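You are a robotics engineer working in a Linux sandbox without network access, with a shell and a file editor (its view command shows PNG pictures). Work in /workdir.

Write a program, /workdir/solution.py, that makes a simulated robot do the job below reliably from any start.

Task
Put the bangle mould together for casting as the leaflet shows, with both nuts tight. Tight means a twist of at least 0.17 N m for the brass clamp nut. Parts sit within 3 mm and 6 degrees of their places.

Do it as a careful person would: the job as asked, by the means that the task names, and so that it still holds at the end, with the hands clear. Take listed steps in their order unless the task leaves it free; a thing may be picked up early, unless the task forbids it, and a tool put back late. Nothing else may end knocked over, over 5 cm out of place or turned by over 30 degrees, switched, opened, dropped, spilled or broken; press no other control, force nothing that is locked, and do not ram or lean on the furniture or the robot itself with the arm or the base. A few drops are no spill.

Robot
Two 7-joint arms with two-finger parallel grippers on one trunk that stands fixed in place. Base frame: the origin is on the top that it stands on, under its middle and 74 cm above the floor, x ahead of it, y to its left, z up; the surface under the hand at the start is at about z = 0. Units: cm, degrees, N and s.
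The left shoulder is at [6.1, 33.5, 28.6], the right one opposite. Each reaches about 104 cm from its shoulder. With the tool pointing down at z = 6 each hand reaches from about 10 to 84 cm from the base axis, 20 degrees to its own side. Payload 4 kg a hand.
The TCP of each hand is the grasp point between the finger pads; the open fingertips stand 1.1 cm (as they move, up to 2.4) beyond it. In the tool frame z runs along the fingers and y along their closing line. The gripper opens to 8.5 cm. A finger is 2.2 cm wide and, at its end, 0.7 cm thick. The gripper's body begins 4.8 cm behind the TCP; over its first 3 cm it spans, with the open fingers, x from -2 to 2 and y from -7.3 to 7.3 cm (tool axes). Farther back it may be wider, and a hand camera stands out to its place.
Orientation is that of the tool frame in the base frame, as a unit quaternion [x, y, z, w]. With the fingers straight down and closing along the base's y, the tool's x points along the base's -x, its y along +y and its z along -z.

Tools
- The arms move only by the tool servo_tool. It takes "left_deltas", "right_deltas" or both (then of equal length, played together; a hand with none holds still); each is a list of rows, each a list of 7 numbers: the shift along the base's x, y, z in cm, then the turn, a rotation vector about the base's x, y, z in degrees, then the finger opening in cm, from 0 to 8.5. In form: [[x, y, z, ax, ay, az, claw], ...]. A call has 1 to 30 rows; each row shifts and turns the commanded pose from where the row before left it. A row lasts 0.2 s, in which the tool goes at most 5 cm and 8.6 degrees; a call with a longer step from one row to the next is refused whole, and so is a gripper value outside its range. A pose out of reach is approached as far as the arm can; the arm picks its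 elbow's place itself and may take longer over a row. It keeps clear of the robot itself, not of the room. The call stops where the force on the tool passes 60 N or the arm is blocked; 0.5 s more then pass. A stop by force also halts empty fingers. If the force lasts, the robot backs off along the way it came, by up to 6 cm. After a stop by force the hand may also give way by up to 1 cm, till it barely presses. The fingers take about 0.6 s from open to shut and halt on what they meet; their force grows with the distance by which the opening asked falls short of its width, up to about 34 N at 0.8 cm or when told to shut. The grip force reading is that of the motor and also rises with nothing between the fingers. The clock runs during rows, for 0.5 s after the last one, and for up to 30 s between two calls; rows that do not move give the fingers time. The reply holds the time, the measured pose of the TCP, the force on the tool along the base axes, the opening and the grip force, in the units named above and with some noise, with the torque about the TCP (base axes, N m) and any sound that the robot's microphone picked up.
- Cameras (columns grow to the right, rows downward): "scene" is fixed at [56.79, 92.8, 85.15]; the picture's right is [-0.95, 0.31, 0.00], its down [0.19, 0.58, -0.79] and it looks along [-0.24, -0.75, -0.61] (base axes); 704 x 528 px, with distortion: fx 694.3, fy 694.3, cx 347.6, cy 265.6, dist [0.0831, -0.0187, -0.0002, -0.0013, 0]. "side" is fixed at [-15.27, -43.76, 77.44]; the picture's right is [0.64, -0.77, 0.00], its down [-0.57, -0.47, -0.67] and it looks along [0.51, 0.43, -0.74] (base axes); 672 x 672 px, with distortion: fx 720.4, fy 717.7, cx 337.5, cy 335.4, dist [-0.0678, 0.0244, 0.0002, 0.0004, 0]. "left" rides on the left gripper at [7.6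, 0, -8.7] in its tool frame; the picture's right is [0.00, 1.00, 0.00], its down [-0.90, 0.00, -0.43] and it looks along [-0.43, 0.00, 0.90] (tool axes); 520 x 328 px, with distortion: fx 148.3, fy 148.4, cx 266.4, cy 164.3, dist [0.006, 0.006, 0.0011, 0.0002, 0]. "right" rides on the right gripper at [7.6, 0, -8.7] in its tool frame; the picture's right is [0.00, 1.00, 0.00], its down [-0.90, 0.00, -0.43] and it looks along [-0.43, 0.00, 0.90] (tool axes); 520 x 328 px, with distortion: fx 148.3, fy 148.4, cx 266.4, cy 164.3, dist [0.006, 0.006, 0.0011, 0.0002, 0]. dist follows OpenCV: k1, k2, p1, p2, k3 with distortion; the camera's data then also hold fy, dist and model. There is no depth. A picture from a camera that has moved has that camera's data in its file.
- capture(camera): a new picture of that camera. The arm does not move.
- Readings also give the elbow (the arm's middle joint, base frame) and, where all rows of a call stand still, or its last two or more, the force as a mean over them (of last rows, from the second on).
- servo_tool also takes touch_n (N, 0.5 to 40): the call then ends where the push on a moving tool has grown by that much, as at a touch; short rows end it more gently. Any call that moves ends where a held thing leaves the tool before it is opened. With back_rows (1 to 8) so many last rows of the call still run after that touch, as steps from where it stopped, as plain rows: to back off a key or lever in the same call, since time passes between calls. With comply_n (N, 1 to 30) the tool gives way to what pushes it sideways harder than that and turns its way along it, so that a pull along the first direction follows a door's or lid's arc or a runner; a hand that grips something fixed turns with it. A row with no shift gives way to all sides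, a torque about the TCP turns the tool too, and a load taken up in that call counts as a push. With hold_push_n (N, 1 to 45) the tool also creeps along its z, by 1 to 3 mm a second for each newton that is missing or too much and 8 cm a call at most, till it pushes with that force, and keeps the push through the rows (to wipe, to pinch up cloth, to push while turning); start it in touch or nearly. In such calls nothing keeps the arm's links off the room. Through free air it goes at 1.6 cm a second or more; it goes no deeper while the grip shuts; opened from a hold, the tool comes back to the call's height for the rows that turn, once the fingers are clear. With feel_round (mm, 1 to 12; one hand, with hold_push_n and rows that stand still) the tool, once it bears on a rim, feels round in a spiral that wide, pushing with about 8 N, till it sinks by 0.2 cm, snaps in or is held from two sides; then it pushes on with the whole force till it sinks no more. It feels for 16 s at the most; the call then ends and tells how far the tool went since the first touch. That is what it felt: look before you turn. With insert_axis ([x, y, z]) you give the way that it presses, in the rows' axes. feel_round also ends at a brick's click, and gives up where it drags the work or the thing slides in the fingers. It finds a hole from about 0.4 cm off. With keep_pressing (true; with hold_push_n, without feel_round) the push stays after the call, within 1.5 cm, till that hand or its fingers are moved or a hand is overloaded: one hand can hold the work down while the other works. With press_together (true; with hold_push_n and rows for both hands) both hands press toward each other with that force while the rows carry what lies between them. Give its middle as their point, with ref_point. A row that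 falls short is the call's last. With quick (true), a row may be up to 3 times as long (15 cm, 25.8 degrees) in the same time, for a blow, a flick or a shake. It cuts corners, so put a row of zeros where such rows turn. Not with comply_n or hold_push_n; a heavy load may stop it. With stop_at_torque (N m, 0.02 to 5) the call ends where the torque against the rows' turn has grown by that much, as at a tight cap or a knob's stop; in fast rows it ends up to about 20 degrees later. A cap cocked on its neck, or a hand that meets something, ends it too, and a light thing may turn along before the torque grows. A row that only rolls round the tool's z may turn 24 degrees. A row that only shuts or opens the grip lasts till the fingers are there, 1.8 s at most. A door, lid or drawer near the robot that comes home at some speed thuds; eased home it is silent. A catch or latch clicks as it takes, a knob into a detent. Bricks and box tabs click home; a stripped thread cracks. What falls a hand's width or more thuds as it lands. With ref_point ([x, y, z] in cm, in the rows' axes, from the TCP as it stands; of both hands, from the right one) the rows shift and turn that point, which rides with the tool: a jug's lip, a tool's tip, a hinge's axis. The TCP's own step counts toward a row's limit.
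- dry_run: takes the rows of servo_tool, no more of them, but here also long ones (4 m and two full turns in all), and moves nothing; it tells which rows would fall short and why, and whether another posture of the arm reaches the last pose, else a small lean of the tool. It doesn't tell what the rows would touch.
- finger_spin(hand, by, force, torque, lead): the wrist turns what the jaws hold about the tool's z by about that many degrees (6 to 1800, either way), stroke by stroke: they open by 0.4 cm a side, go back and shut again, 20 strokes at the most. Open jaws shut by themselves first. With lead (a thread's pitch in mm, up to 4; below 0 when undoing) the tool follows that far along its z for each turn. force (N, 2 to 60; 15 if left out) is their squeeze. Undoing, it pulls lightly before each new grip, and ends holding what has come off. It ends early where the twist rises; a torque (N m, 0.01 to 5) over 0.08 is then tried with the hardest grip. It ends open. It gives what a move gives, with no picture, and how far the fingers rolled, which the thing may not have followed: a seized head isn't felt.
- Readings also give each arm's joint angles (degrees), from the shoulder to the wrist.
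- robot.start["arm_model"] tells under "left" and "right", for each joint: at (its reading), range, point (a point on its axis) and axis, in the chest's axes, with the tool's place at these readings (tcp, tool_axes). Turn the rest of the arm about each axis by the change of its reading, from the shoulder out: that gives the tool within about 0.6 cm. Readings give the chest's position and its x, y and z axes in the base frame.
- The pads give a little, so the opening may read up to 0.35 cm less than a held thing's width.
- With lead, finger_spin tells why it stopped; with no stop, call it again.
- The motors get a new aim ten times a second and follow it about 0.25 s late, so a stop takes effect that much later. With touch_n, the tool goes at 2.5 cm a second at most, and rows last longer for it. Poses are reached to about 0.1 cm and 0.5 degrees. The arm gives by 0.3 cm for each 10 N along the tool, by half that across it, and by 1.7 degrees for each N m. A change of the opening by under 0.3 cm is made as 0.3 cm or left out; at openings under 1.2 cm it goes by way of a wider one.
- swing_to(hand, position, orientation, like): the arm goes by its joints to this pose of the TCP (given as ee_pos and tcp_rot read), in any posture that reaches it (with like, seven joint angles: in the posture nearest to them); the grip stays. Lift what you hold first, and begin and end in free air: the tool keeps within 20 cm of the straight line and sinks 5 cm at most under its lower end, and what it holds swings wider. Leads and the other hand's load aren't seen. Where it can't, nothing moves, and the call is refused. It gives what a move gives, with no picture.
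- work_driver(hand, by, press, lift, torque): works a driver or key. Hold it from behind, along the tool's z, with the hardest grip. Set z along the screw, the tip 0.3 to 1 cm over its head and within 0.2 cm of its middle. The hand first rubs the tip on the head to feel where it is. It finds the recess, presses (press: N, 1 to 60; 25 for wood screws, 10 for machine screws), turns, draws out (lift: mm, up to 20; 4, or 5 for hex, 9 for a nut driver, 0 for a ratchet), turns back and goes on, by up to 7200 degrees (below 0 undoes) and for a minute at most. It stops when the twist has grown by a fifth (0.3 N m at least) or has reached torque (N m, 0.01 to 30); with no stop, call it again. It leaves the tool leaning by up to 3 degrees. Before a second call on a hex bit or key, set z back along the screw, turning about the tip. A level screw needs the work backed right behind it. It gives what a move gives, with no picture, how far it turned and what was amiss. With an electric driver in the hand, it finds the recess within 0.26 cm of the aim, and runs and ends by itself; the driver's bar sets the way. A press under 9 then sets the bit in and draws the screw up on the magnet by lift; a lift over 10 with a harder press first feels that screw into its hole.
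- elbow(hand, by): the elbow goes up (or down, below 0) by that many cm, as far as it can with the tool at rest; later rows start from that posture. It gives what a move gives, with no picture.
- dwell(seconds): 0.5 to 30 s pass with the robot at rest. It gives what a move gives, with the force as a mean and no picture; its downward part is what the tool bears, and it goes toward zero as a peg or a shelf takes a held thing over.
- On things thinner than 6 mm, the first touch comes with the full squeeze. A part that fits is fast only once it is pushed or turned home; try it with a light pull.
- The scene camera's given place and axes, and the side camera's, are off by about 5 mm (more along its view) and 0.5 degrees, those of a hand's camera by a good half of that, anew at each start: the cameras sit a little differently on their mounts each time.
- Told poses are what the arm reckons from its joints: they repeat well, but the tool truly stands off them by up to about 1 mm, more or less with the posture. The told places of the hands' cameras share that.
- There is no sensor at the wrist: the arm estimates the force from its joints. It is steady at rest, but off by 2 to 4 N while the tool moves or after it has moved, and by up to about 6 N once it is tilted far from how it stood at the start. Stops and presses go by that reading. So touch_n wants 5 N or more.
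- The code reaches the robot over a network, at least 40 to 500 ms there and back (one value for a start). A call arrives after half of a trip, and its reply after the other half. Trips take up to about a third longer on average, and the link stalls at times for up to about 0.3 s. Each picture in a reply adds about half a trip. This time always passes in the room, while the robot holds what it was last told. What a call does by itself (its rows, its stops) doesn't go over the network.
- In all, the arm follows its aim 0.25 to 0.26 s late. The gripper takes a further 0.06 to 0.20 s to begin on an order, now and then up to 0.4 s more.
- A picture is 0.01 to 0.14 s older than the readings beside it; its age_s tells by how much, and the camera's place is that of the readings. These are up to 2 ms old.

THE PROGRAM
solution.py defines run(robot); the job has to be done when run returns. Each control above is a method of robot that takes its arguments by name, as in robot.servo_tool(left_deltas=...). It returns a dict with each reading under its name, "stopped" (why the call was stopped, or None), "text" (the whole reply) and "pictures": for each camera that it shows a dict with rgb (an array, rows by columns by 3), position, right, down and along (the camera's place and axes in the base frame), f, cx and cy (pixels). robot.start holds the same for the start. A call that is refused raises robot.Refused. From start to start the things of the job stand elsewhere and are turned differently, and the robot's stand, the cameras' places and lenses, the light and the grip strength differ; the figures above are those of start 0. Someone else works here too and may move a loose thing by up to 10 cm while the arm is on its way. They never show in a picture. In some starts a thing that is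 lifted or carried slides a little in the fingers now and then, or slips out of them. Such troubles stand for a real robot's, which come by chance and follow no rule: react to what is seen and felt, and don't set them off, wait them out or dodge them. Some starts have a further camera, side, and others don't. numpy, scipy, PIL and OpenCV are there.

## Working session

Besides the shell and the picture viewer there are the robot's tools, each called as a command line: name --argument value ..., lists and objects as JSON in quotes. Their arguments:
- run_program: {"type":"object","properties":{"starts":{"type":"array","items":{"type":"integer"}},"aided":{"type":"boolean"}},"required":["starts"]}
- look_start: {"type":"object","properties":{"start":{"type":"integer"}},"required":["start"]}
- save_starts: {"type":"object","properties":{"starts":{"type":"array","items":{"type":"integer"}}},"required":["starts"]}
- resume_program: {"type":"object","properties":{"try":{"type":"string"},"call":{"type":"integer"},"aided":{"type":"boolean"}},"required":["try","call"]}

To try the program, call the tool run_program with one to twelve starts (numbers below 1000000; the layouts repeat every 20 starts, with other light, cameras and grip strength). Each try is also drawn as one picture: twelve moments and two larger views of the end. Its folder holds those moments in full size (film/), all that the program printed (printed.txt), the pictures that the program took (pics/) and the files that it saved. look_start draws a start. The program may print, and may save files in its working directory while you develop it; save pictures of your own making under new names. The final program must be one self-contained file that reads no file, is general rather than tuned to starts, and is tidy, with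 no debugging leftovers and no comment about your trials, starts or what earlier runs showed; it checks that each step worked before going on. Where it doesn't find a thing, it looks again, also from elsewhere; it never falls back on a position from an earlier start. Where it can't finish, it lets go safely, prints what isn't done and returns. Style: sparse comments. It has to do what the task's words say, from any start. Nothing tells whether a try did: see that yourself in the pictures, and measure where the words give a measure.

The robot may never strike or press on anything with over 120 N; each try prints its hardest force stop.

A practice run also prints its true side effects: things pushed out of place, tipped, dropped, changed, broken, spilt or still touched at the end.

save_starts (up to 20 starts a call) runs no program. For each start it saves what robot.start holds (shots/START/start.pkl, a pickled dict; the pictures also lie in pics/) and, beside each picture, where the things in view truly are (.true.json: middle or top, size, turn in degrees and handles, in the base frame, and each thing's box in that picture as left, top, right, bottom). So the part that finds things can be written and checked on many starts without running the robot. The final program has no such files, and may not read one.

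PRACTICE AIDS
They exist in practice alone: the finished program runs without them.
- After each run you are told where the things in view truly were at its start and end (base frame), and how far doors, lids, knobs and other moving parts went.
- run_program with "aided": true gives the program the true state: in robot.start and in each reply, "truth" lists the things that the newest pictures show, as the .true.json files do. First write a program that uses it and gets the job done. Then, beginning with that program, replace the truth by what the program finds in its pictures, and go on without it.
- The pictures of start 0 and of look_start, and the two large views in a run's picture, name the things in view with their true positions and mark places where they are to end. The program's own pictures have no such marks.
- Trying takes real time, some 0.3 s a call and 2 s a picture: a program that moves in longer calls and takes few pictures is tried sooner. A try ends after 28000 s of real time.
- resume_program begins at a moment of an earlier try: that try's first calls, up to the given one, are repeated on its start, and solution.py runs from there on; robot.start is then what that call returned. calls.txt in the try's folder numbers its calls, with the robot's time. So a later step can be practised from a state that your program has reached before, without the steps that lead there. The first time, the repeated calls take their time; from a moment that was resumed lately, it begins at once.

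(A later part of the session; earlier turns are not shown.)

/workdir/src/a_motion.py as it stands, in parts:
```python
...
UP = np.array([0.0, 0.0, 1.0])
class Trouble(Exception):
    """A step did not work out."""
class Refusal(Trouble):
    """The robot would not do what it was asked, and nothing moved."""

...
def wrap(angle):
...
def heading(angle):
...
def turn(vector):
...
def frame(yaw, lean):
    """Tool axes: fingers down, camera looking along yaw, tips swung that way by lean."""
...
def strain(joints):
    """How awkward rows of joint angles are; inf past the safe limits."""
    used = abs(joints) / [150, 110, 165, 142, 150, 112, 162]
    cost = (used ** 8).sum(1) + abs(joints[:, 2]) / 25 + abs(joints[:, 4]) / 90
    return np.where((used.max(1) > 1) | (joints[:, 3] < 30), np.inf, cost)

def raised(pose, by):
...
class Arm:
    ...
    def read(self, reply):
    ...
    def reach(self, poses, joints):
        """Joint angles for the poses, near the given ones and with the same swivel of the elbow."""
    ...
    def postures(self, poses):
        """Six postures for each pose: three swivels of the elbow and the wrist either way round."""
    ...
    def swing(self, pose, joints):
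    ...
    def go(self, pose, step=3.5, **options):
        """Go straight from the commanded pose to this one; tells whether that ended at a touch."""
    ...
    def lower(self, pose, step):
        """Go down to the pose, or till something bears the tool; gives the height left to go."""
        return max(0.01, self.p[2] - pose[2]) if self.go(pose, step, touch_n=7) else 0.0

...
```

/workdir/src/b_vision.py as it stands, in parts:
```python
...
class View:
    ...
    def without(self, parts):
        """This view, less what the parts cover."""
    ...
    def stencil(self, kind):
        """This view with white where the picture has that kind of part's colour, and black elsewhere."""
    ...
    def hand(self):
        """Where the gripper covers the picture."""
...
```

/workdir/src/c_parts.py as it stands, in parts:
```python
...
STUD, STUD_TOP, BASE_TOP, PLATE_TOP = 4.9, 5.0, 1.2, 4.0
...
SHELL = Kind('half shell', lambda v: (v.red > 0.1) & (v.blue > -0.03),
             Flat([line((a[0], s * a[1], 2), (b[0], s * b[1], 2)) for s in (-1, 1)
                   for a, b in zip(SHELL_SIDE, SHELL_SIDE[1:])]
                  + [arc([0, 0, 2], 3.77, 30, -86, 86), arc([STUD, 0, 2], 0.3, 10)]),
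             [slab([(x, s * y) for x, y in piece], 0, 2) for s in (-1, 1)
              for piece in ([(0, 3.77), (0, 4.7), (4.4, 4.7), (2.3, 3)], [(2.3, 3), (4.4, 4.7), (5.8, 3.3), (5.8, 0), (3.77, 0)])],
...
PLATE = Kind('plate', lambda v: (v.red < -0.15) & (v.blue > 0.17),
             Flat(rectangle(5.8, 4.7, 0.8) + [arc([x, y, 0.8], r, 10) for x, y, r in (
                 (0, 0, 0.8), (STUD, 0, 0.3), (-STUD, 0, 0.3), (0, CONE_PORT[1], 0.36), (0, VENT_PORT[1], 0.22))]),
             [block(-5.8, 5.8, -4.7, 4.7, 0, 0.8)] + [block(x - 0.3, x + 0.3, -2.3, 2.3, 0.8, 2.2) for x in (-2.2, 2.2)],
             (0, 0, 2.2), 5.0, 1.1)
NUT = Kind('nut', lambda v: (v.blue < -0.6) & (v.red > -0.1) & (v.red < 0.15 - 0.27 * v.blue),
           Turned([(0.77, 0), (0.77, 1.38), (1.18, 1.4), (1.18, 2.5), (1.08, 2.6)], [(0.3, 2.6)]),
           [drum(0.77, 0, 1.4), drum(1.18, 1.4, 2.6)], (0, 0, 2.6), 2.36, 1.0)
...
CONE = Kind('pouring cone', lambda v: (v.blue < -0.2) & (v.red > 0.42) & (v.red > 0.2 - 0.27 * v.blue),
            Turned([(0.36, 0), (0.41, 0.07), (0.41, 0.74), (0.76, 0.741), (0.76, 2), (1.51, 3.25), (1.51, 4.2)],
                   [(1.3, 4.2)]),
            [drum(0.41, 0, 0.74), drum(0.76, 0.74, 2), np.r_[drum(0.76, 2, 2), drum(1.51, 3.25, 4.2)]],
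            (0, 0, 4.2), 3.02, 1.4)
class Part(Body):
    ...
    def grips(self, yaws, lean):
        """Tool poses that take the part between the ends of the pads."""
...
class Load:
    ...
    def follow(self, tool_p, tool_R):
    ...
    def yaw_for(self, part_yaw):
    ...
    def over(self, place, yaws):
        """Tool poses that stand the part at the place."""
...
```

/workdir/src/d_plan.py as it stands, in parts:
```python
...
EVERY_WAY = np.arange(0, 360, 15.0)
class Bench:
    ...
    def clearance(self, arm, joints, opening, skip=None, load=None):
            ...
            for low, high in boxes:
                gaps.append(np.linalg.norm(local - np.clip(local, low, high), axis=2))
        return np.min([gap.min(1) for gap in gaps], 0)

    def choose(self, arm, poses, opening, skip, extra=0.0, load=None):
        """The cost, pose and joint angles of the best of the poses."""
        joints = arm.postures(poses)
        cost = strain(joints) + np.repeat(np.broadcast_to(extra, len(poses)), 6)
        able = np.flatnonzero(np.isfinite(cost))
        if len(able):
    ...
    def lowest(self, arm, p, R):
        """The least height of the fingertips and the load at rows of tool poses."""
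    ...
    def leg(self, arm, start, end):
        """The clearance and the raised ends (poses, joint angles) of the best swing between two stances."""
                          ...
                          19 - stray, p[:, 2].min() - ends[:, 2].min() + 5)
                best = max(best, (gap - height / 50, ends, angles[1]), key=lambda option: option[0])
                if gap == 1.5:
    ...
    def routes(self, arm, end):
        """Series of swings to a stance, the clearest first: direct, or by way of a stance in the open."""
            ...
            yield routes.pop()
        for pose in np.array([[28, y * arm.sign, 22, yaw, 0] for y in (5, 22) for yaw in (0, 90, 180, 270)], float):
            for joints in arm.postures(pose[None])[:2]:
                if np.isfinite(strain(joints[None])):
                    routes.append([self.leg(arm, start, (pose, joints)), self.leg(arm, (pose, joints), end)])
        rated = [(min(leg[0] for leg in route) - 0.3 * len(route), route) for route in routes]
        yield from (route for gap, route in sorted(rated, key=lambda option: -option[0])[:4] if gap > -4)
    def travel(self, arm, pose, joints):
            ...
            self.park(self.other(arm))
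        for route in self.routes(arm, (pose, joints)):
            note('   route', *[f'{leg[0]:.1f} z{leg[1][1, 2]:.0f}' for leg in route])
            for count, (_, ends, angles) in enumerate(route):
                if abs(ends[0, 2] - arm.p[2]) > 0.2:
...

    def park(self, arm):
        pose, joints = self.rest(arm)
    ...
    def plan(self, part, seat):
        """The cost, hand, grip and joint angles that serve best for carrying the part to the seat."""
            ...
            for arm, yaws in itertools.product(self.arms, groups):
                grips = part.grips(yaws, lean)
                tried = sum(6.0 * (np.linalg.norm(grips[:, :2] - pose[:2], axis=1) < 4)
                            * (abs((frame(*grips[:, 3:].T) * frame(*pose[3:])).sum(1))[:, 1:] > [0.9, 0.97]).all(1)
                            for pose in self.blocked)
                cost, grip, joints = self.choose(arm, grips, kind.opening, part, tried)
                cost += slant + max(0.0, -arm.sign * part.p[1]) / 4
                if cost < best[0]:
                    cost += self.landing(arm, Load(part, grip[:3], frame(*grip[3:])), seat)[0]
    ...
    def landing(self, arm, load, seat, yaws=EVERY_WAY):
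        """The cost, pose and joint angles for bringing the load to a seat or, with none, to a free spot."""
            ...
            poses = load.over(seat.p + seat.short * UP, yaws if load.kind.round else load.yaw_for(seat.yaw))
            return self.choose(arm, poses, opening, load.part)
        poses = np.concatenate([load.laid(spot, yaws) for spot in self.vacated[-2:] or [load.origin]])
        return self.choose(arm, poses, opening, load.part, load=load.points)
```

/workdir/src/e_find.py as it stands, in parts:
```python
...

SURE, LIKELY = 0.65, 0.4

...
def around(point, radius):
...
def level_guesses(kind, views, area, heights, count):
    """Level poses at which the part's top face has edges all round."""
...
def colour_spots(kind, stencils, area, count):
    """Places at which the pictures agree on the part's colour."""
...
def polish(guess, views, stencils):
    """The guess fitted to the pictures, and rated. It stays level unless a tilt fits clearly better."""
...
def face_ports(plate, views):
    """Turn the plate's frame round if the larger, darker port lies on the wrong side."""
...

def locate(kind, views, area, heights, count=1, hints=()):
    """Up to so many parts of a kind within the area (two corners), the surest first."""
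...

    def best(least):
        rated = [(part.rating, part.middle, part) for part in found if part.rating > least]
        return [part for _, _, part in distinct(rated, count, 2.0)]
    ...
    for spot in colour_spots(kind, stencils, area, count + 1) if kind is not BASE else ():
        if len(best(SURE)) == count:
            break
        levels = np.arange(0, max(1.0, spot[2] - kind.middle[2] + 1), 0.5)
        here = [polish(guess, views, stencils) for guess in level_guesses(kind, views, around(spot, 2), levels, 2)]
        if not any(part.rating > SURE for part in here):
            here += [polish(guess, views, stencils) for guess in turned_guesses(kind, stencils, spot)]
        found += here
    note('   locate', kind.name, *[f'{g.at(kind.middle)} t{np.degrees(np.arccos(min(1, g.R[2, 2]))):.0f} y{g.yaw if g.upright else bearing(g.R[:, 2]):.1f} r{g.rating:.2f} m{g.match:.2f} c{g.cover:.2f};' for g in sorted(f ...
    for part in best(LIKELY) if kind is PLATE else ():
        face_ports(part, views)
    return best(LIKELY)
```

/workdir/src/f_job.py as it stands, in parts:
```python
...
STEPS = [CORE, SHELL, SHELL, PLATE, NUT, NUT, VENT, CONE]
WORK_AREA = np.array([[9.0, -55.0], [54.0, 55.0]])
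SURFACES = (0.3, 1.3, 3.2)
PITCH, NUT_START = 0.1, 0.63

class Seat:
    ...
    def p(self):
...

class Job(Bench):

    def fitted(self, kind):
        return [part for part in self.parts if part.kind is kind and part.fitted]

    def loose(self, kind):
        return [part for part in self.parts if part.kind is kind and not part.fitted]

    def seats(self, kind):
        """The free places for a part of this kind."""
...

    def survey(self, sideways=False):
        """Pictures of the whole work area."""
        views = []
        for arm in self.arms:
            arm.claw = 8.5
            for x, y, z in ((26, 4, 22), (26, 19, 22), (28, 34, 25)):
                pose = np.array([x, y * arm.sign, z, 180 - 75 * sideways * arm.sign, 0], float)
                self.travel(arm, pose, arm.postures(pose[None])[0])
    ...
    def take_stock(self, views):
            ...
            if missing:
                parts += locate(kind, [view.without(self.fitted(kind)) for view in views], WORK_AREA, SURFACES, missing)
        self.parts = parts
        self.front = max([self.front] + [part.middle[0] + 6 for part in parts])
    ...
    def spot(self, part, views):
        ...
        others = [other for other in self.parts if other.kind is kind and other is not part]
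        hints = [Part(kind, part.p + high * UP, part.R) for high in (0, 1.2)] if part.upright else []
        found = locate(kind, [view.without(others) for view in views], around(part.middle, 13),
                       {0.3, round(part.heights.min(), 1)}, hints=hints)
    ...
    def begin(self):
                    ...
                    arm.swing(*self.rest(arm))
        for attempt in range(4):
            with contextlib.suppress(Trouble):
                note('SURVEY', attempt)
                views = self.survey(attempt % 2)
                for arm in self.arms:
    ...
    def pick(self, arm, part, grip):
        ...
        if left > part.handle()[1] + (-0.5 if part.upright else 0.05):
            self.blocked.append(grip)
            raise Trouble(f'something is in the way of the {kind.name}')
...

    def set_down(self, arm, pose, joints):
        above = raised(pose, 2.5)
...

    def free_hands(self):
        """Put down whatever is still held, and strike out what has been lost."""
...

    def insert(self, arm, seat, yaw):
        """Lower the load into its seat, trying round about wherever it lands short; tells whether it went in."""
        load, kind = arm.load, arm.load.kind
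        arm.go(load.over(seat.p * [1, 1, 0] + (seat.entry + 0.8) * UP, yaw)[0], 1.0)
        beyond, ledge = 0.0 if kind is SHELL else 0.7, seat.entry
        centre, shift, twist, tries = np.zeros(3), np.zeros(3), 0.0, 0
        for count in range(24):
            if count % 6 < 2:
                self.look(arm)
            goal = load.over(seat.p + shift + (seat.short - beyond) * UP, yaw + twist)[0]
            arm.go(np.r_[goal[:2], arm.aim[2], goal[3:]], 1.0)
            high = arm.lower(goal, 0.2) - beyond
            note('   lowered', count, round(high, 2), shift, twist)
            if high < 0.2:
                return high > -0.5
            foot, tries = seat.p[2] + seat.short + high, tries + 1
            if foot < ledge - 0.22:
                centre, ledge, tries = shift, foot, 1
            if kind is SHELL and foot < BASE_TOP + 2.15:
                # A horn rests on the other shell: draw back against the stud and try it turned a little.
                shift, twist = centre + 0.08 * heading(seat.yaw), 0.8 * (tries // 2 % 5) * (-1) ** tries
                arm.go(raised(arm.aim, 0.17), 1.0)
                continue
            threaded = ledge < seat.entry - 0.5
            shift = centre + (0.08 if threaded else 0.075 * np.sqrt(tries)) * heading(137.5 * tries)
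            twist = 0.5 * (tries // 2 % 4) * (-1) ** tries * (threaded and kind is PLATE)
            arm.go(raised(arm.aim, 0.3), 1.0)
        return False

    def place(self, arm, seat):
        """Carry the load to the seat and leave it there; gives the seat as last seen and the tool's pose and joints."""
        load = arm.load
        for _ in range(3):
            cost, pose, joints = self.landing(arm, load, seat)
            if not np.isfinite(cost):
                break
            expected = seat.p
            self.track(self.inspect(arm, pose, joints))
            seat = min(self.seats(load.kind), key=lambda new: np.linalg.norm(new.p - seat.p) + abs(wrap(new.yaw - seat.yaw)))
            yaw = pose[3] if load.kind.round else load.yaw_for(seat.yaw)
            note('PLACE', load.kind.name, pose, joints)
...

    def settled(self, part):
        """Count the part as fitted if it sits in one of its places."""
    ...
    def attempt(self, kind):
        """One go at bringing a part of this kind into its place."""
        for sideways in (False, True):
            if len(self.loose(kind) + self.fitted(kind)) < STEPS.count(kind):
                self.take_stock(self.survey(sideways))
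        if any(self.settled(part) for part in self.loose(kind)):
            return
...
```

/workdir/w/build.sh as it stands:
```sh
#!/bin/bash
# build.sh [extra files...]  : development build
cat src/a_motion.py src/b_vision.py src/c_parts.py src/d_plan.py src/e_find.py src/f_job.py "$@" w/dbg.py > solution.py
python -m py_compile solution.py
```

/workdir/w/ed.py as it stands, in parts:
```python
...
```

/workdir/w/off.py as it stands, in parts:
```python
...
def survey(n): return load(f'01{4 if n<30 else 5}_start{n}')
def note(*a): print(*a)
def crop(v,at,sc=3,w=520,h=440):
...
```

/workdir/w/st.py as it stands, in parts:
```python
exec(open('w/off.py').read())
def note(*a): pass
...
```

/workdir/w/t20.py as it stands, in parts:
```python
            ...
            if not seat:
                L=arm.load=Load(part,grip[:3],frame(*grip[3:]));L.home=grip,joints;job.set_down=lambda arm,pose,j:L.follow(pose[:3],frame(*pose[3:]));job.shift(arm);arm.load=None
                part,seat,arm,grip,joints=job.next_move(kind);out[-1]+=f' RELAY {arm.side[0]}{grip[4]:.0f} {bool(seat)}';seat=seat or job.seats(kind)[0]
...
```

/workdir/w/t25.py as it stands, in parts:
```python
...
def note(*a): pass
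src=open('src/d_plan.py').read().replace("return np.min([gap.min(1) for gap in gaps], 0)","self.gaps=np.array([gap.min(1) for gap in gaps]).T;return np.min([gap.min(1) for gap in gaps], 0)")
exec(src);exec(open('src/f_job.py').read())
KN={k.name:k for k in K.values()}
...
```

```bash
cd /workdir && cat > w/t30.py <<'EOF'
exec(open('w/st.py').read())
src=open('src/d_plan.py').read().replace("return np.min([gap.min(1) for gap in gaps], 0)","self.gaps=np.array([gap.min(1) for gap in gaps]).T;return np.min([gap.min(1) for gap in gaps], 0)").replace("                best = max(best, (gap - height","                if getattr(self,'v',0): print('     h',height,names[self.gaps.min(0).argmin()],self.gaps.min().round(1),'at',self.gaps.min(1).argmin(),'low',(self.lowest(arm,p,R)-5).round(1),'stray',(19-stray).round(1),'sink',(p[:, 2].min() - ends[:, 2].min() + 5).round(1))\n                best = max(best, (gap - height")
names='front sides trunk low shoulder idle pad1 pad2 fing body cam back load'.split()
exec(src);exec(open('src/f_job.py').read())
class Stop(Exception): pass
def travel(self,arm,pose,joints):
    print(arm.side,'from',arm.aim,arm.joints,'to',pose,joints);self.v=1;self.leg(arm,(arm.aim,arm.joints),(pose,joints));self.v=0
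    for r in self.routes(arm,(pose,joints)):
        print('  route',[round(l[0],1) for l in r],[l[2] for l in r])
    raise Stop
Job.travel=travel
for name in ('019_start45_274','019_start51_315','019_start54_336'):
    job=state(name);print(name,job.front,job.sides)
    try:
        if '45' in name: part,seat,arm,grip,joints=job.next_move(NUT);job.inspect(arm,grip,joints)
        if '51' in name: job.shift(job.arms[1])
        if '54' in name: job.place(job.arms[0],job.seats(CONE)[0])
    except Stop: pass
EOF
python w/t30.py | sed 's/np.float64//g'
```

```text
019_start45_274 36.85094094353449 46.0
left from [ 28.  34.  25. 180.   0.] [  0.5  -8.4   3.2 125.5   0.3  62.8   2.7] to [  15.457   -7.616   11.051 -105.928  -50.   ] [  76.89    64.996  -25.      60.467 -150.544 -109.505    3.468]
     h 9 front -10.3 at 12 low 3.1 stray -33.3 sink 4.6
     h 10 front -10.3 at 12 low 3.1 stray -33.3 sink 4.6
     h 11 front -10.3 at 12 low 3.1 stray -33.3 sink 4.6
     h 12 front -10.4 at 12 low 4.0 stray -33.3 sink 4.6
     h 14 front -10.5 at 12 low 6.0 stray -33.4 sink 4.5
     h 16 front -10.7 at 12 low 7.9 stray -33.5 sink 4.4
     h 19 front -10.9 at 12 low 10.8 stray -33.7 sink 4.3
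     h 22 front -11.1 at 12 low 13.7 stray -34.0 sink 4.2
     h 26 front -11.3 at 12 low 17.6 stray -34.8 sink 4.1
     h 30 front -11.1 at 11 low 21.5 stray -36.6 sink 4.0
     h 35 front -11.2 at 12 low 26.4 stray -38.9 sink 3.9
019_start51_315 36.7828394272073 46.0
right from [ 20.178 -28.454  10.    -97.065  40.   ] [ 48.8  32.6  -9.  134.6  25.8  54.1   2.1] to [ 29.316  35.454   5.603 105.     40.261] [ 59.766  56.329   0.     79.895 -66.519  30.019 -79.079]
     h 9 idle -2.5 at 24 low -5.0 stray 11.1 sink -0.9
     h 10 idle -2.9 at 24 low -4.7 stray 11.1 sink -1.6
     h 11 idle -3.3 at 24 low -3.6 stray 11.2 sink -1.5
     h 12 idle -3.6 at 24 low -2.5 stray 11.4 sink -1.4
     h 14 idle -4.2 at 24 low -0.2 stray 11.7 sink -1.1
     h 16 idle -5.7 at 24 low 2.0 stray 12.1 sink -0.9
     h 19 idle -6.6 at 24 low 5.2 stray 12.5 sink -0.6
     h 22 idle -7.3 at 24 low 8.5 stray 13.0 sink -0.4
     h 26 idle -8.3 at 24 low 12.7 stray 13.5 sink -0.1
     h 30 idle -8.6 at 23 low 16.9 stray 13.9 sink 0.0
     h 35 idle -9.2 at 24 low 22.0 stray 14.2 sink 0.2
  route [1.3, (-2.7)] [array([  51.611,   12.339,    0.   ,  109.814,   -0.005,   57.849, -141.617]), array([ 59.763,  53.043,   0.   ,  79.54 , -61.04 ,  31.632, -85.454])]
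  route [1.3, (-2.7)] [array([ 26.229,  -1.905,   0.   , 126.126,  -0.007,  55.781, 153.766]), array([ 59.763,  53.043,   0.   ,  79.54 , -61.04 ,  31.632, -85.454])]
  route [1.3, (-2.7)] [array([  26.228,   -1.905,    0.   ,  126.126,   -0.007,   55.781, -116.234]), array([ 59.763,  53.043,   0.   ,  79.54 , -61.04 ,  31.632, -85.454])]
  route [1.3, (-2.7)] [array([ 26.228,  -1.904,   0.   , 126.126,  -0.007,  55.781, -26.234]), array([ 59.763,  53.043,   0.   ,  79.54 , -61.04 ,  31.632, -85.454])]
019_start54_336 48.779724048093364 46.0
left from [ 43.441 -29.056   5.786 130.837  -5.   ] [ 58.9  68.9  -0.6  34.2   1.3  72.  -10.3] to [ 26.488   1.587  12.862  75.    -80.957] [  3.641  62.663   0.    133.711  98.359 -78.127  16.402]
     h 9 front -23.1 at 11 low -17.3 stray -16.9 sink -12.3
     h 10 front -23.3 at 11 low -17.1 stray -17.4 sink -13.2
     h 11 front -23.5 at 11 low -17.0 stray -18.0 sink -14.0
     h 12 front -23.7 at 11 low -16.8 stray -18.6 sink -14.9
     h 14 front -24.0 at 11 low -15.3 stray -19.5 sink -15.4
     h 16 front -24.1 at 11 low -12.7 stray -20.4 sink -14.7
     h 19 front -24.6 at 11 low -8.5 stray -22.1 sink -13.5
```

```bash
cd /workdir && cat > /tmp/e.py <<'EOF'
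exec(open('w/ed.py').read())
sub('src/a_motion.py','''    """How awkward rows of joint angles are; inf past the safe limits."""''','''    """How awkward rows of joint angles are; inf past the safe limits or with the wrist turned over."""''',
'''    return np.where((used.max(1) > 1) | (joints[:, 3] < 30), np.inf, cost)''',
'''    over = (joints[:, 5] < 0) & (abs(joints[:, 4]) > 70)
    return np.where((used.max(1) > 1) | (joints[:, 3] < 30) | over, np.inf, cost)''',
'''        return max(0.01, self.p[2] - pose[2]) if self.go(pose, step, touch_n=7) else 0.0''',
'''        touched, left = self.go(pose, step, touch_n=7), self.p[2] - pose[2]
        return max(0.01, left) if touched or left > 0.2 else 0.0''',
'''"""The robot would not do what it was asked, and nothing moved."""''','''"""A move could not be made, and no harm is done."""''')
sub('src/d_plan.py','''                gaps.append(np.linalg.norm(local - np.clip(local, low, high), axis=2))
''','''                apart = np.linalg.norm(local - np.clip(local, low, high), axis=2)
                gaps.append(np.where(apart > 0.1, apart, -5))
''','''        joints = arm.postures(poses)
        cost = strain(joints) + np.repeat(np.broadcast_to(extra, len(poses)), 6)
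''','''        for pose, radius in self.blocked:
            alike = (abs((frame(*poses[:, 3:].T) * frame(*pose[3:])).sum(1))[:, 1:] > [0.9, 0.97]).all(1)
            extra = extra + 6.0 * alike * (np.linalg.norm(poses[:, :2] - pose[:2], axis=1) < radius)
        joints = arm.postures(poses)
        cost = strain(joints) + np.repeat(np.broadcast_to(extra, len(poses)), 6)
''','''                grips = part.grips(yaws, lean)
                tried = sum(6.0 * (np.linalg.norm(grips[:, :2] - pose[:2], axis=1) < 4)
                            * (abs((frame(*grips[:, 3:].T) * frame(*pose[3:])).sum(1))[:, 1:] > [0.9, 0.97]).all(1)
                            for pose in self.blocked)
                cost, grip, joints = self.choose(arm, grips, kind.opening, part, tried)
                cost += slant + max(0.0, -arm.sign * part.p[1]) / 4
''','''                cost, grip, joints = self.choose(arm, part.grips(yaws, lean), kind.opening, part,
                                                 slant + max(0.0, -arm.sign * part.p[1]) / 4)
''','''            return self.choose(arm, poses, opening, load.part)
''','''            return self.choose(arm, poses, opening, load.part, np.inf if abs(load.lean) > 65 else 0.0)
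''','''        return self.choose(arm, poses, opening, load.part, load=load.points)''',
'''        return self.choose(arm, poses, opening, load.part, np.maximum(0, -arm.sign * poses[:, 1]) / 4, load.points)''',
'''        for pose in np.array([[28, y * arm.sign, 22, yaw, 0] for y in (5, 22) for yaw in (0, 90, 180, 270)], float):
            for joints in arm.postures(pose[None])[:2]:
                if np.isfinite(strain(joints[None])):
                    routes.append([self.leg(arm, start, (pose, joints)), self.leg(arm, (pose, joints), end)])
''','''        poses = np.array([[28, y * arm.sign, 22, yaw, 0] for y in (5, 22) for yaw in range(0, 360, 60)], float)
        for between in zip(poses, arm.postures(poses)[::6]):
            if np.isfinite(strain(between[1][None])):
                routes.append([self.leg(arm, start, between), self.leg(arm, between, end)])
''','''        for route in self.routes(arm, (pose, joints)):
''','''        for route in self.routes(arm, (pose, joints)):
''')
between('src/d_plan.py','''            for count, (_, ends, angles) in enumerate(route):''','''    def park(self''','''            try:
                for _, ends, angles in route:
                    if abs(ends[0, 2] - arm.p[2]) > 0.2:
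                        arm.go(ends[0])
                    arm.swing(ends[1], angles)
            except Refusal:
                if ends is route[0][1]:
                    continue
                break
            if ends[1, 2] > pose[2] + 0.2:
                arm.go(pose)
            return
        self.blocked.append((pose, 12))
        raise Refusal(f'the {arm.side} arm has no clear way')

''')
sub('src/f_job.py','self.blocked.append(grip)','self.blocked.append((grip, 4))',
'''        hints = [Part(kind, part.p + high * UP, part.R) for high in (0, 1.2)] if part.upright else []
''','''        hints = [Part(kind, part.p + high * UP, part.R) for high in (0, 1.2)]
''')
between('src/f_job.py','''    def set_down(self''','''    def free_hands''','''    def set_down(self, arm, pose):
        arm.lower(raised(pose, -0.3), 0.3)
        arm.load.follow(arm.p, arm.R)
        self.let_go(arm)

    def shift(self, arm):
        """Put the load down so that it is better to take; failing that where it came from, or straight down."""
        load, options = arm.load, [(100.0, *arm.load.home)]
        for yaws in EVERY_WAY.reshape(8, -1):
            cost, pose, joints = self.landing(arm, load, None, yaws)
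            if np.isfinite(cost):
                load.follow(pose[:3], frame(*pose[3:]))
                options.append((cost + min(50, self.plan(load.part, self.seats(load.kind)[-1])[0]), pose, joints))
        load.part.shifted = True
        for _, pose, joints in sorted(options, key=lambda option: option[0]):
            with contextlib.suppress(Refusal):
                self.travel(arm, raised(pose, 2.5), arm.reach(raised(pose, 2.5), joints)[0])
                return self.set_down(arm, pose)
        self.set_down(arm, raised(arm.aim, -self.lowest(arm, arm.p[None], arm.R[None])))

''')
between('src/f_job.py','''    def insert(self''','''    def settled''','''    def insert(self, arm, seat, yaw):
        """Lower the load into its seat, trying round about wherever it lands short; tells whether it went in."""
        load, kind = arm.load, arm.load.kind
        arm.go(load.over(seat.p * [1, 1, 0] + (seat.entry + 0.8) * UP, yaw)[0], 1.0)
        short, beyond = (seat.short + ROCKING, 0.0) if kind is SHELL else (seat.short, 0.7)
        centre, shift, twist, tries, ledge = np.zeros(3), np.zeros(3), 0.0, 0, seat.entry
        for count in range(24):
            if count % 6 < 2:
                self.look(arm)
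            goal = load.over(seat.p + shift + (short - beyond) * UP, yaw + twist)[0]
            arm.go(np.r_[goal[:2], arm.aim[2], goal[3:]], 1.0)
            high = arm.lower(goal, 0.2) - beyond
            note('   lowered', count, round(high, 2), shift, twist)
            if high < 0.2:
                if kind is SHELL:
                    self.rock(arm, seat, seat.p + shift, yaw)
                return high > -0.5
            foot, tries = seat.p[2] + short + high, tries + 1
            if foot < ledge - 0.22:
                centre, ledge, tries = shift, foot, 1
            threaded = ledge < seat.entry - 0.5
            shift = centre + (0.08 if threaded else 0.075 * np.sqrt(tries)) * heading(137.5 * tries)
            twist = 0.5 * (tries // 2 % 4) * (-1) ** tries * (threaded and kind is PLATE)
            arm.go(np.r_[arm.aim[:2], arm.p[2] + 0.3, arm.aim[3:]], 1.0)
        return False

    def rock(self, arm, seat, place, yaw):
        """Take a shell on down its stud; turn the second to and fro, so that neither horn stays on the first."""
        stud, square = place + (STUD + 0.03) * heading(seat.yaw), -wrap(2 * seat.turned) / 2
        ways = [(0.55, 0), (0.55, 2.5), (0.5, -2.5), (0.25, 2), (0, -1.5)] if self.fitted(SHELL) else []
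        for share, twist in ways + [(0, square)]:
            foot = stud - STUD * heading(seat.yaw + twist) + (seat.short + share * ROCKING) * UP
            arm.go(arm.load.over(foot, yaw + twist)[0], 0.2)

    def place(self, arm, seat):
        """Carry the load to the seat and leave it there; gives the tool's pose and joint angles at the seat."""
        load = arm.load
        for _ in range(4):
            cost, pose, joints = self.landing(arm, load, seat)
            if not np.isfinite(cost):
                break
            expected = seat.p
            try:
                self.track(self.inspect(arm, pose, joints))
            except Refusal:
                continue
            seat = min(self.seats(load.kind), key=lambda new: np.linalg.norm(new.p - seat.p) + abs(wrap(new.yaw - seat.yaw)))
            yaw = pose[3] if load.kind.round else load.yaw_for(seat.yaw)
            note('PLACE', load.kind.name, pose, joints)
            if np.linalg.norm(seat.p - expected) < 1 and abs(load.lean - pose[4]) < 5 and self.insert(arm, seat, yaw):
                self.let_go(arm, raised(arm.aim, -0.6) if load.kind is SHELL else None)
                load.part.p, load.part.R = seat.p + NUT_START * (load.kind is NUT) * UP, turn([0, 0, seat.yaw])
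                return pose, joints
        raise Trouble(f'the {load.kind.name} does not go into its place')

''')
sub('src/f_job.py','PITCH, NUT_START = 0.1, 0.63','PITCH, NUT_START, ROCKING = 0.1, 0.63, 0.65')
sub('src/e_find.py','''        if len(best(SURE)) == count:
            break
''','''        if sum(part.upright for part in best(SURE)) == count:
            break
''','''        here = [polish(guess, views, stencils) for guess in level_guesses(kind, views, around(spot, 2), levels, 2)]
''','''        guesses = level_guesses(kind, views, around(spot, 2), levels, 2)
        guesses += [Part(kind, np.r_[spot[:2], 0.3], np.eye(3))] * kind.round
        here = [polish(guess, views, stencils) for guess in guesses]
''','''        found += here
''','''        found += here
    for part in found[:len(hints)]:
        part.rating = max(part.rating + 0.08, part.match - 0.12)
''')
EOF
python /tmp/e.py && cat > w/t31.py <<'EOF'
exec(open('w/off.py').read())
a,V,log=load('019_start45');vs=[V[k] for k in sorted(V)[:6]]
for v in vs: v.clear=~v.hand()
src=open('src/e_find.py').read().replace('[:count + 1]])','[:12]],sep="\\n")');exec(src)
t=time.time();locate(NUT,vs,WORK_AREA,SURFACES,2);print(time.time()-t)
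st=[v.stencil(NUT) for v in vs];print(list(colour_spots(NUT,st,WORK_AREA,3)))
g=polish(Part(NUT,[16.3,-5.8,.5],np.eye(3)),vs,st);print(g.p,g.rating,g.match,g.cover)
tile([draw(v,[g],5,300) for v in vs]+[draw(v,[g],5,300) for v in st],6)
EOF
python w/t31.py
```

```text
Traceback (most recent call last):
  File "/workdir/w/t31.py", line 5, in <module>
    t=time.time();locate(NUT,vs,WORK_AREA,SURFACES,2);print(time.time()-t)
                  ~~~~~~^^^^^^^^^^^^^^^^^^^^^^^^^^^^^
  File "<string>", line 163, in locate
TypeError: note() got an unexpected keyword argument 'sep'
```

View /workdir/w/a.png

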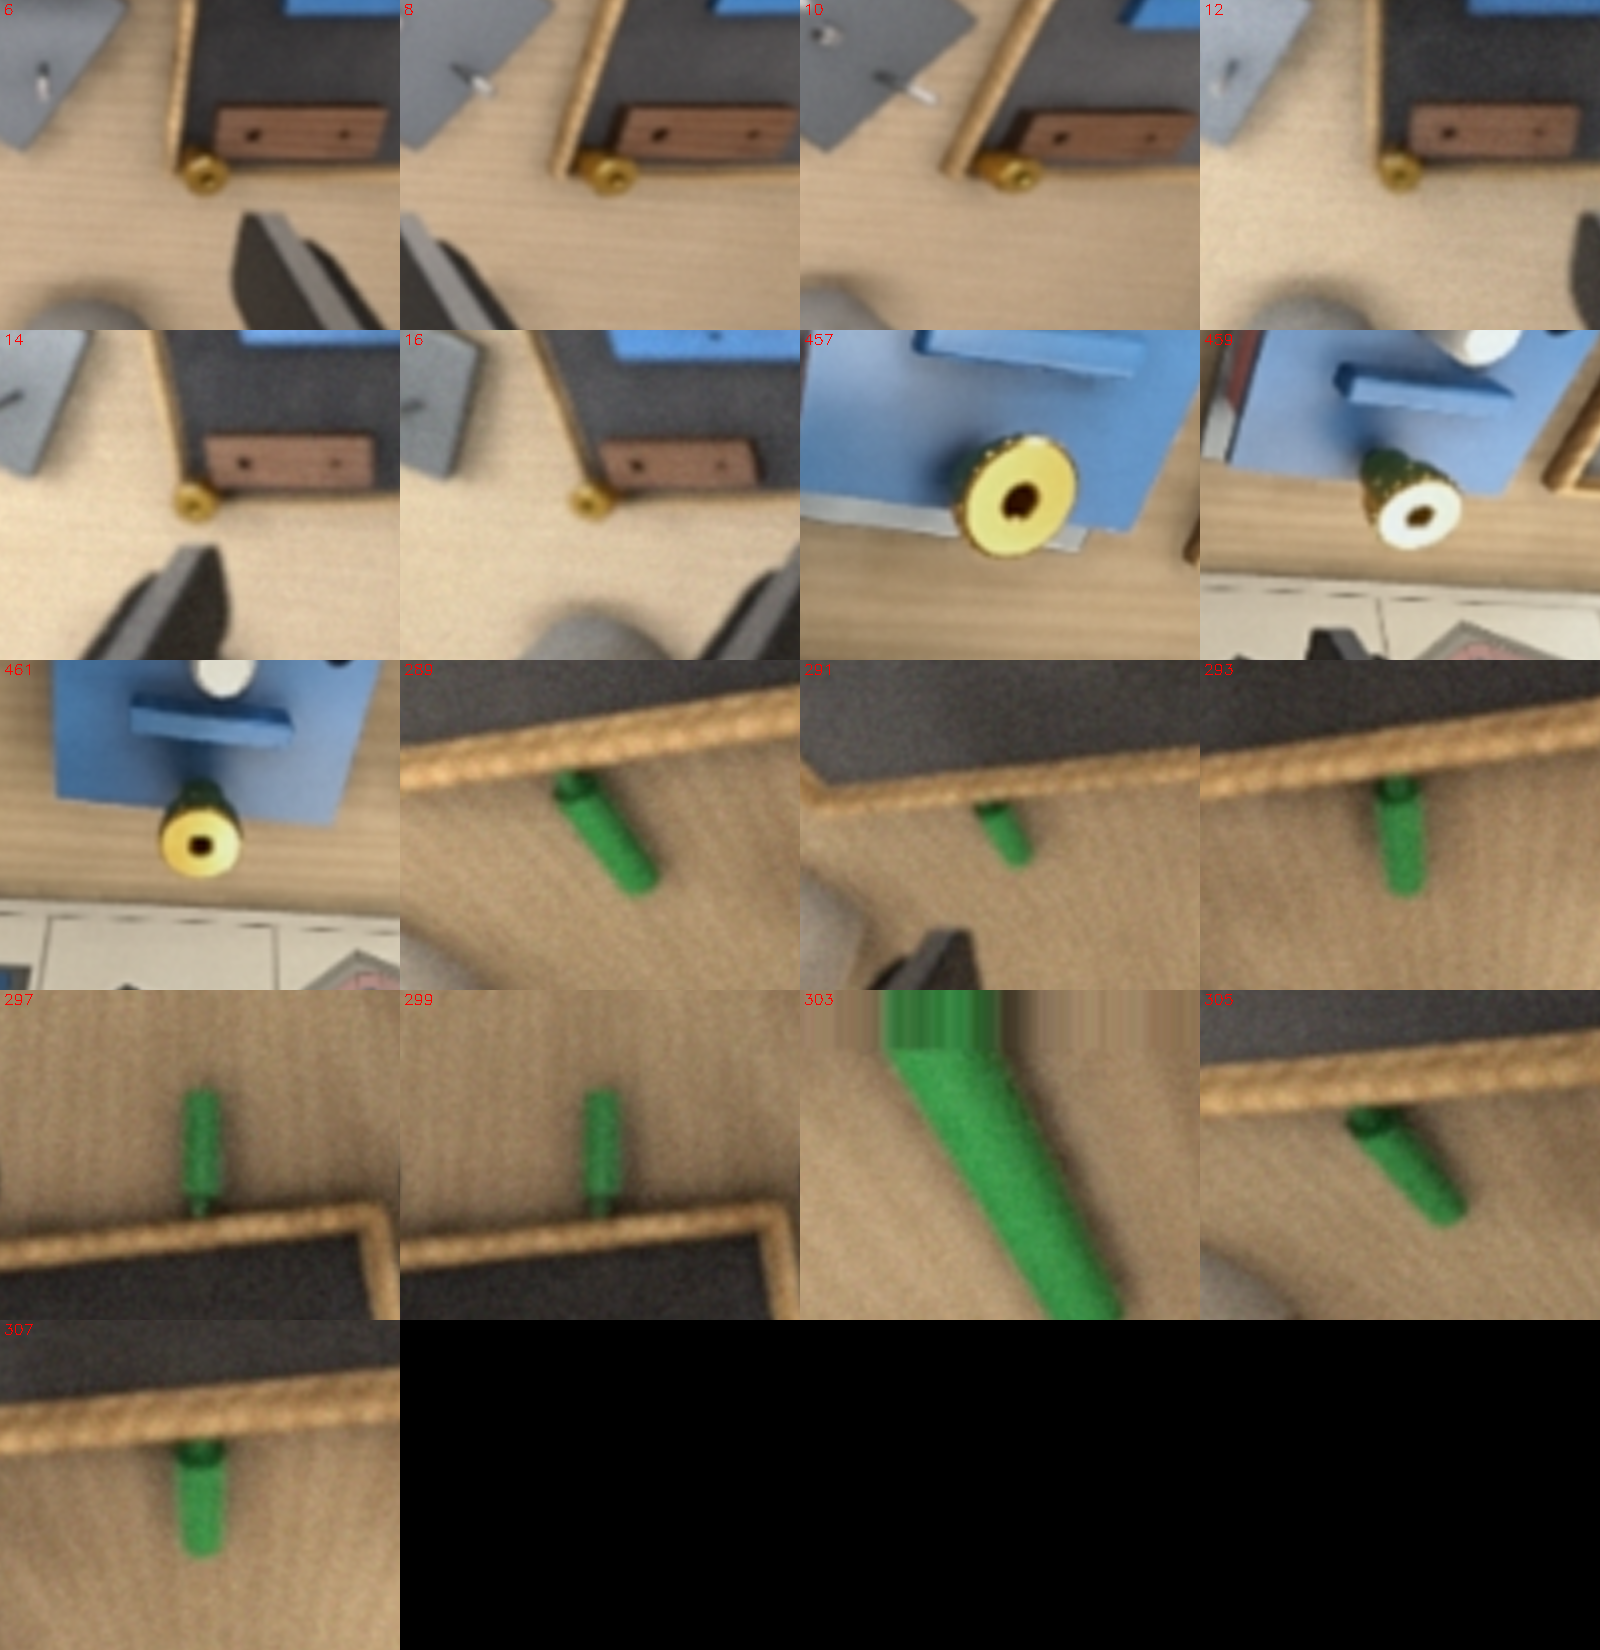

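```bash
cd /workdir && sed -i 's/^def note(\*a): print(\*a)/note=print/' w/off.py && python w/t31.py
```

```text
   locate
nut
[ 30.845 -28.489   1.408] t0 y0.0 r0.57 m0.74 c0.47;
[ 30.846 -28.489   1.404] t0 y0.0 r0.57 m0.73 c0.47;
[ 30.845 -28.49    1.403] t0 y0.0 r0.57 m0.73 c0.47;
[15.994 -5.783  1.854] t19 y-0.4 r0.43 m0.63 c0.51;
[15.979 -5.83   1.833] t20 y-0.9 r0.41 m0.62 c0.50;
[15.979 -5.83   1.833] t20 y-0.9 r0.41 m0.62 c0.50;
[16.239 -5.475  2.167] t90 y-111.2 r0.35 m0.51 c0.49;
[16.296 -5.485  2.172] t90 y-116.6 r0.35 m0.50 c0.49;
[ 30.782 -28.399   1.691] t180 y-97.5 r0.35 m0.52 c0.46;
[15.567 -6.383  1.236] t90 y-104.5 r0.27 m0.43 c0.48;
[15.708 -6.082  1.643] t90 y95.4 r0.25 m0.42 c0.46;
[16.409 -5.441  2.264] t90 y38.0 r0.21 m0.39 c0.45;
5.2439515590667725
[array([16.09 , -5.96 ,  2.111]), array([ 30.796, -28.765,   1.356])]
[15.499 -5.956  0.486] 0.412397821061451 0.6219520822228796 0.5008914776771429
```

View /workdir/w/a.png

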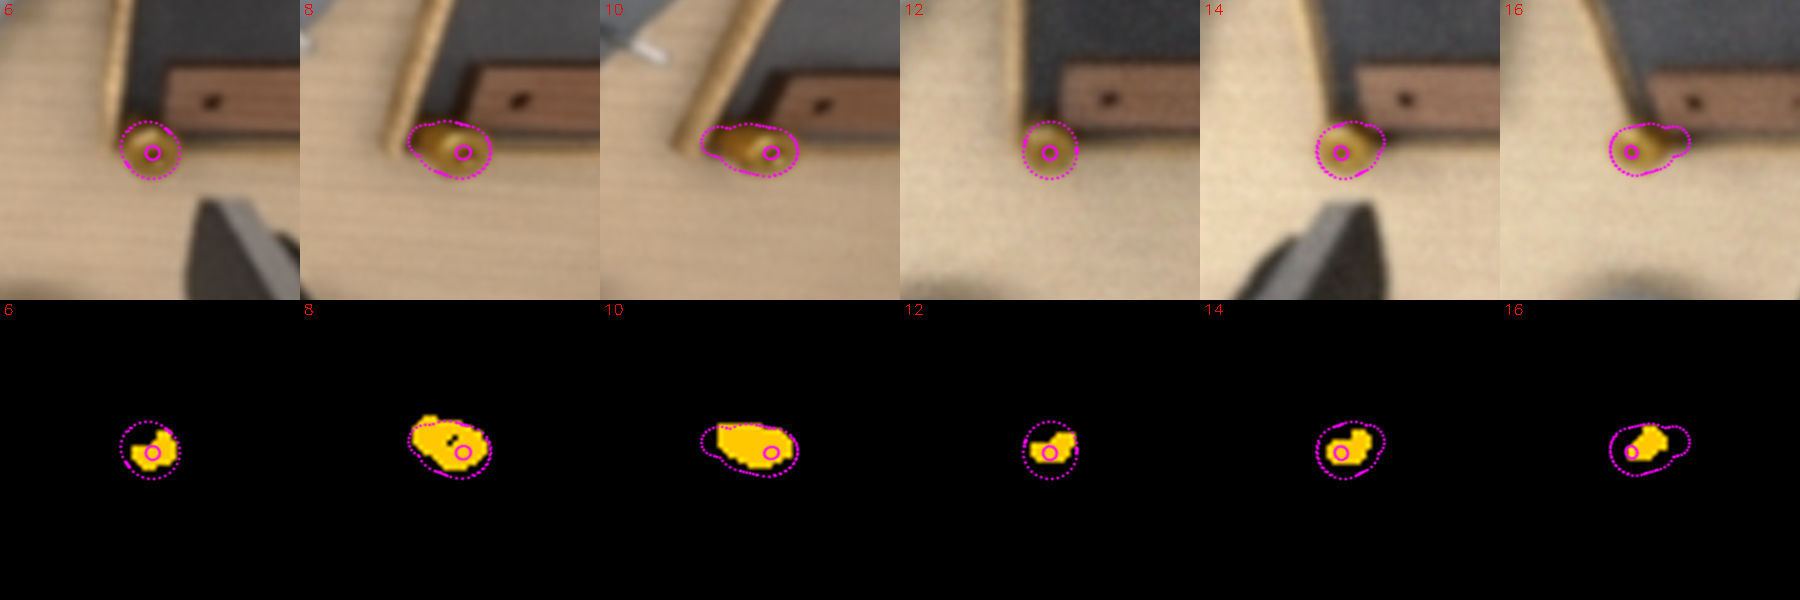

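```bash
cd /workdir && cat > /tmp/e.py <<'EOF'
exec(open('w/ed.py').read())
sub('src/e_find.py','SURE, LIKELY = 0.65, 0.4','SURE, LIKELY, POSSIBLE = 0.65, 0.4, 0.27',
'def locate(kind, views, area, heights, count=1, hints=()):','def locate(kind, views, area, heights, count=1, hints=(), least=LIKELY):',
'''    def best(least):
        rated = [(part.rating, part.middle, part) for part in found if part.rating > least]''','''    def best(above):
        rated = [(part.rating, part.middle, part) for part in found if part.rating > above]''',
'''    for part in best(LIKELY) if kind is PLATE else ():
        face_ports(part, views)
    return best(LIKELY)''','''    for part in best(least) if kind is PLATE else ():
        face_ports(part, views)
    return best(least)''')
sub('src/f_job.py','''                parts += locate(kind, [view.without(self.fitted(kind)) for view in views], WORK_AREA, SURFACES, missing)
''','''                bare = [view.without(self.fitted(kind)) for view in views]
                parts += locate(kind, bare, WORK_AREA, SURFACES, missing, least=LIKELY if kind.big else POSSIBLE)
''','''    def survey(self, sideways=False):
        """Pictures of the whole work area."""
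        views = []
''','''    def survey(self):
        """Pictures of the whole work area, with the cameras turned another way than the last time."""
        views, aside = [], next(self.asides)
''','180 - 75 * sideways * arm.sign','180 + aside * arm.sign','''                views = self.survey(attempt % 2)''','''                views = self.survey()''',
'''        for sideways in (False, True):
            if len(self.loose(kind) + self.fitted(kind)) < STEPS.count(kind):
                self.take_stock(self.survey(sideways))
''','''        if len(self.loose(kind) + self.fitted(kind)) < STEPS.count(kind):
            self.take_stock(self.survey())
''','''class Job(Bench):

''','''class Job(Bench):

    def __init__(self, robot):
        super().__init__(robot)
        self.asides = itertools.cycle((0, 30, -75, 90))

''','''        for attempt in range(4):
            with contextlib.suppress(Trouble):
                note('SURVEY', attempt)
''','''        for _ in range(4):
            with contextlib.suppress(Trouble):
                note('SURVEY')
''')
EOF
python /tmp/e.py && sed -i 's/job.set_down=lambda arm,pose,j:L.follow(pose\[:3\],frame(\*pose\[3:\]))/job.travel=lambda *a:0;job.set_down=lambda arm,pose:L.follow(pose[:3],frame(*pose[3:]))/' w/t20.py && (python w/t20.py 0 1 2 3 4 5 6 7 8 9 & python w/t20.py 10 11 12 13 14 15 16 17 18 19; wait) | sort -n; w/build.sh
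```

```text
0 core l15 | half l0 | half l0 | plat r0 | nut r0 | nut r5 | vent r15 | pour r0
[[-175.0, 175.0], [-126.0, 126.0], [-175.0, 175.0], [2.0, 145.0], [-175.0, 175.0], [-117.0, 117.0], [-175.0, 175.0]]
[[-175.0, 175.0], [-126.0, 126.0], [-175.0, 175.0], [2.0, 145.0], [-175.0, 175.0], [-117.0, 117.0], [-175.0, 175.0]]
1 core l10 | half l0 | half l0 | plat r0 | nut r15 | nut r15 | vent r0 | pour r0
2 core l25 | half l25 | half l5 | plat r0 | nut r5 | nut r20 | vent r15 | pour r5
3 core l0 | half l0 | half l0 | plat r0 | nut r0 | nut r10 | vent r-35 | pour r0
4 core l5 | half l0 | half l0 | plat r0 | nut r0 | nut r5 | vent r20 | pour l-45
5 core l25 | half l5 | half l5 | plat r0 | nut r0 | nut r0 | vent r0 | pour r10
6 core l5 | half l0 | half l0 | plat r0 | nut r0 | nut r0 | vent r5 | pour r0
7 core l0 | half l0 | half l0 | plat r0 | nut r0 | nut r0 | vent r0 | pour r0
8 core l0 | half l0 | half l0 | plat r0 | nut r10 | nut r10 | vent r0 | pour r0
9 core l25 | half l5 | half l5 | plat r0 | nut r10 | nut r20 | vent r0 | pour r0
10 core l20 | half l0 | half l5 | plat r0 | nut r10 | nut r20 | vent r25 | pour r0
11 core l25 | half l5 | half l5 | plat r0 | nut r0 | nut r15 | vent r-40 | pour r30
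12 core l25 | half l0 | half l5 | plat r0 | nut r0 | nut r5 | vent r5 | pour r30
13 core l0 | half l0 | half l0 | plat r0 | nut r20 | nut r30 | vent r0 | pour r10
14 core l10 | half l0 | half l0 | plat r0 | nut r10 | nut r10 | vent r0 | pour r0 RELAY r-45 True
15 core l15 | half l0 | half l0 | plat r5 | nut r20 | nut r25 | vent r0 | pour r10
16 core l0 | half l0 | half l0 | plat r0 | nut r0 | nut r20 | vent r15 | pour r0
17 core l15 | half l0 | half l0 | plat r0 | nut r0 | nut r15 | vent r0 | pour r10
18 core l20 | half l0 | half l5 | plat r0 | nut r15 | nut r25 | vent r10 | pour r5
19 core l25 | half l5 | half l15 | plat r0 | nut r0 | nut r15 | vent r10 | pour r10
```

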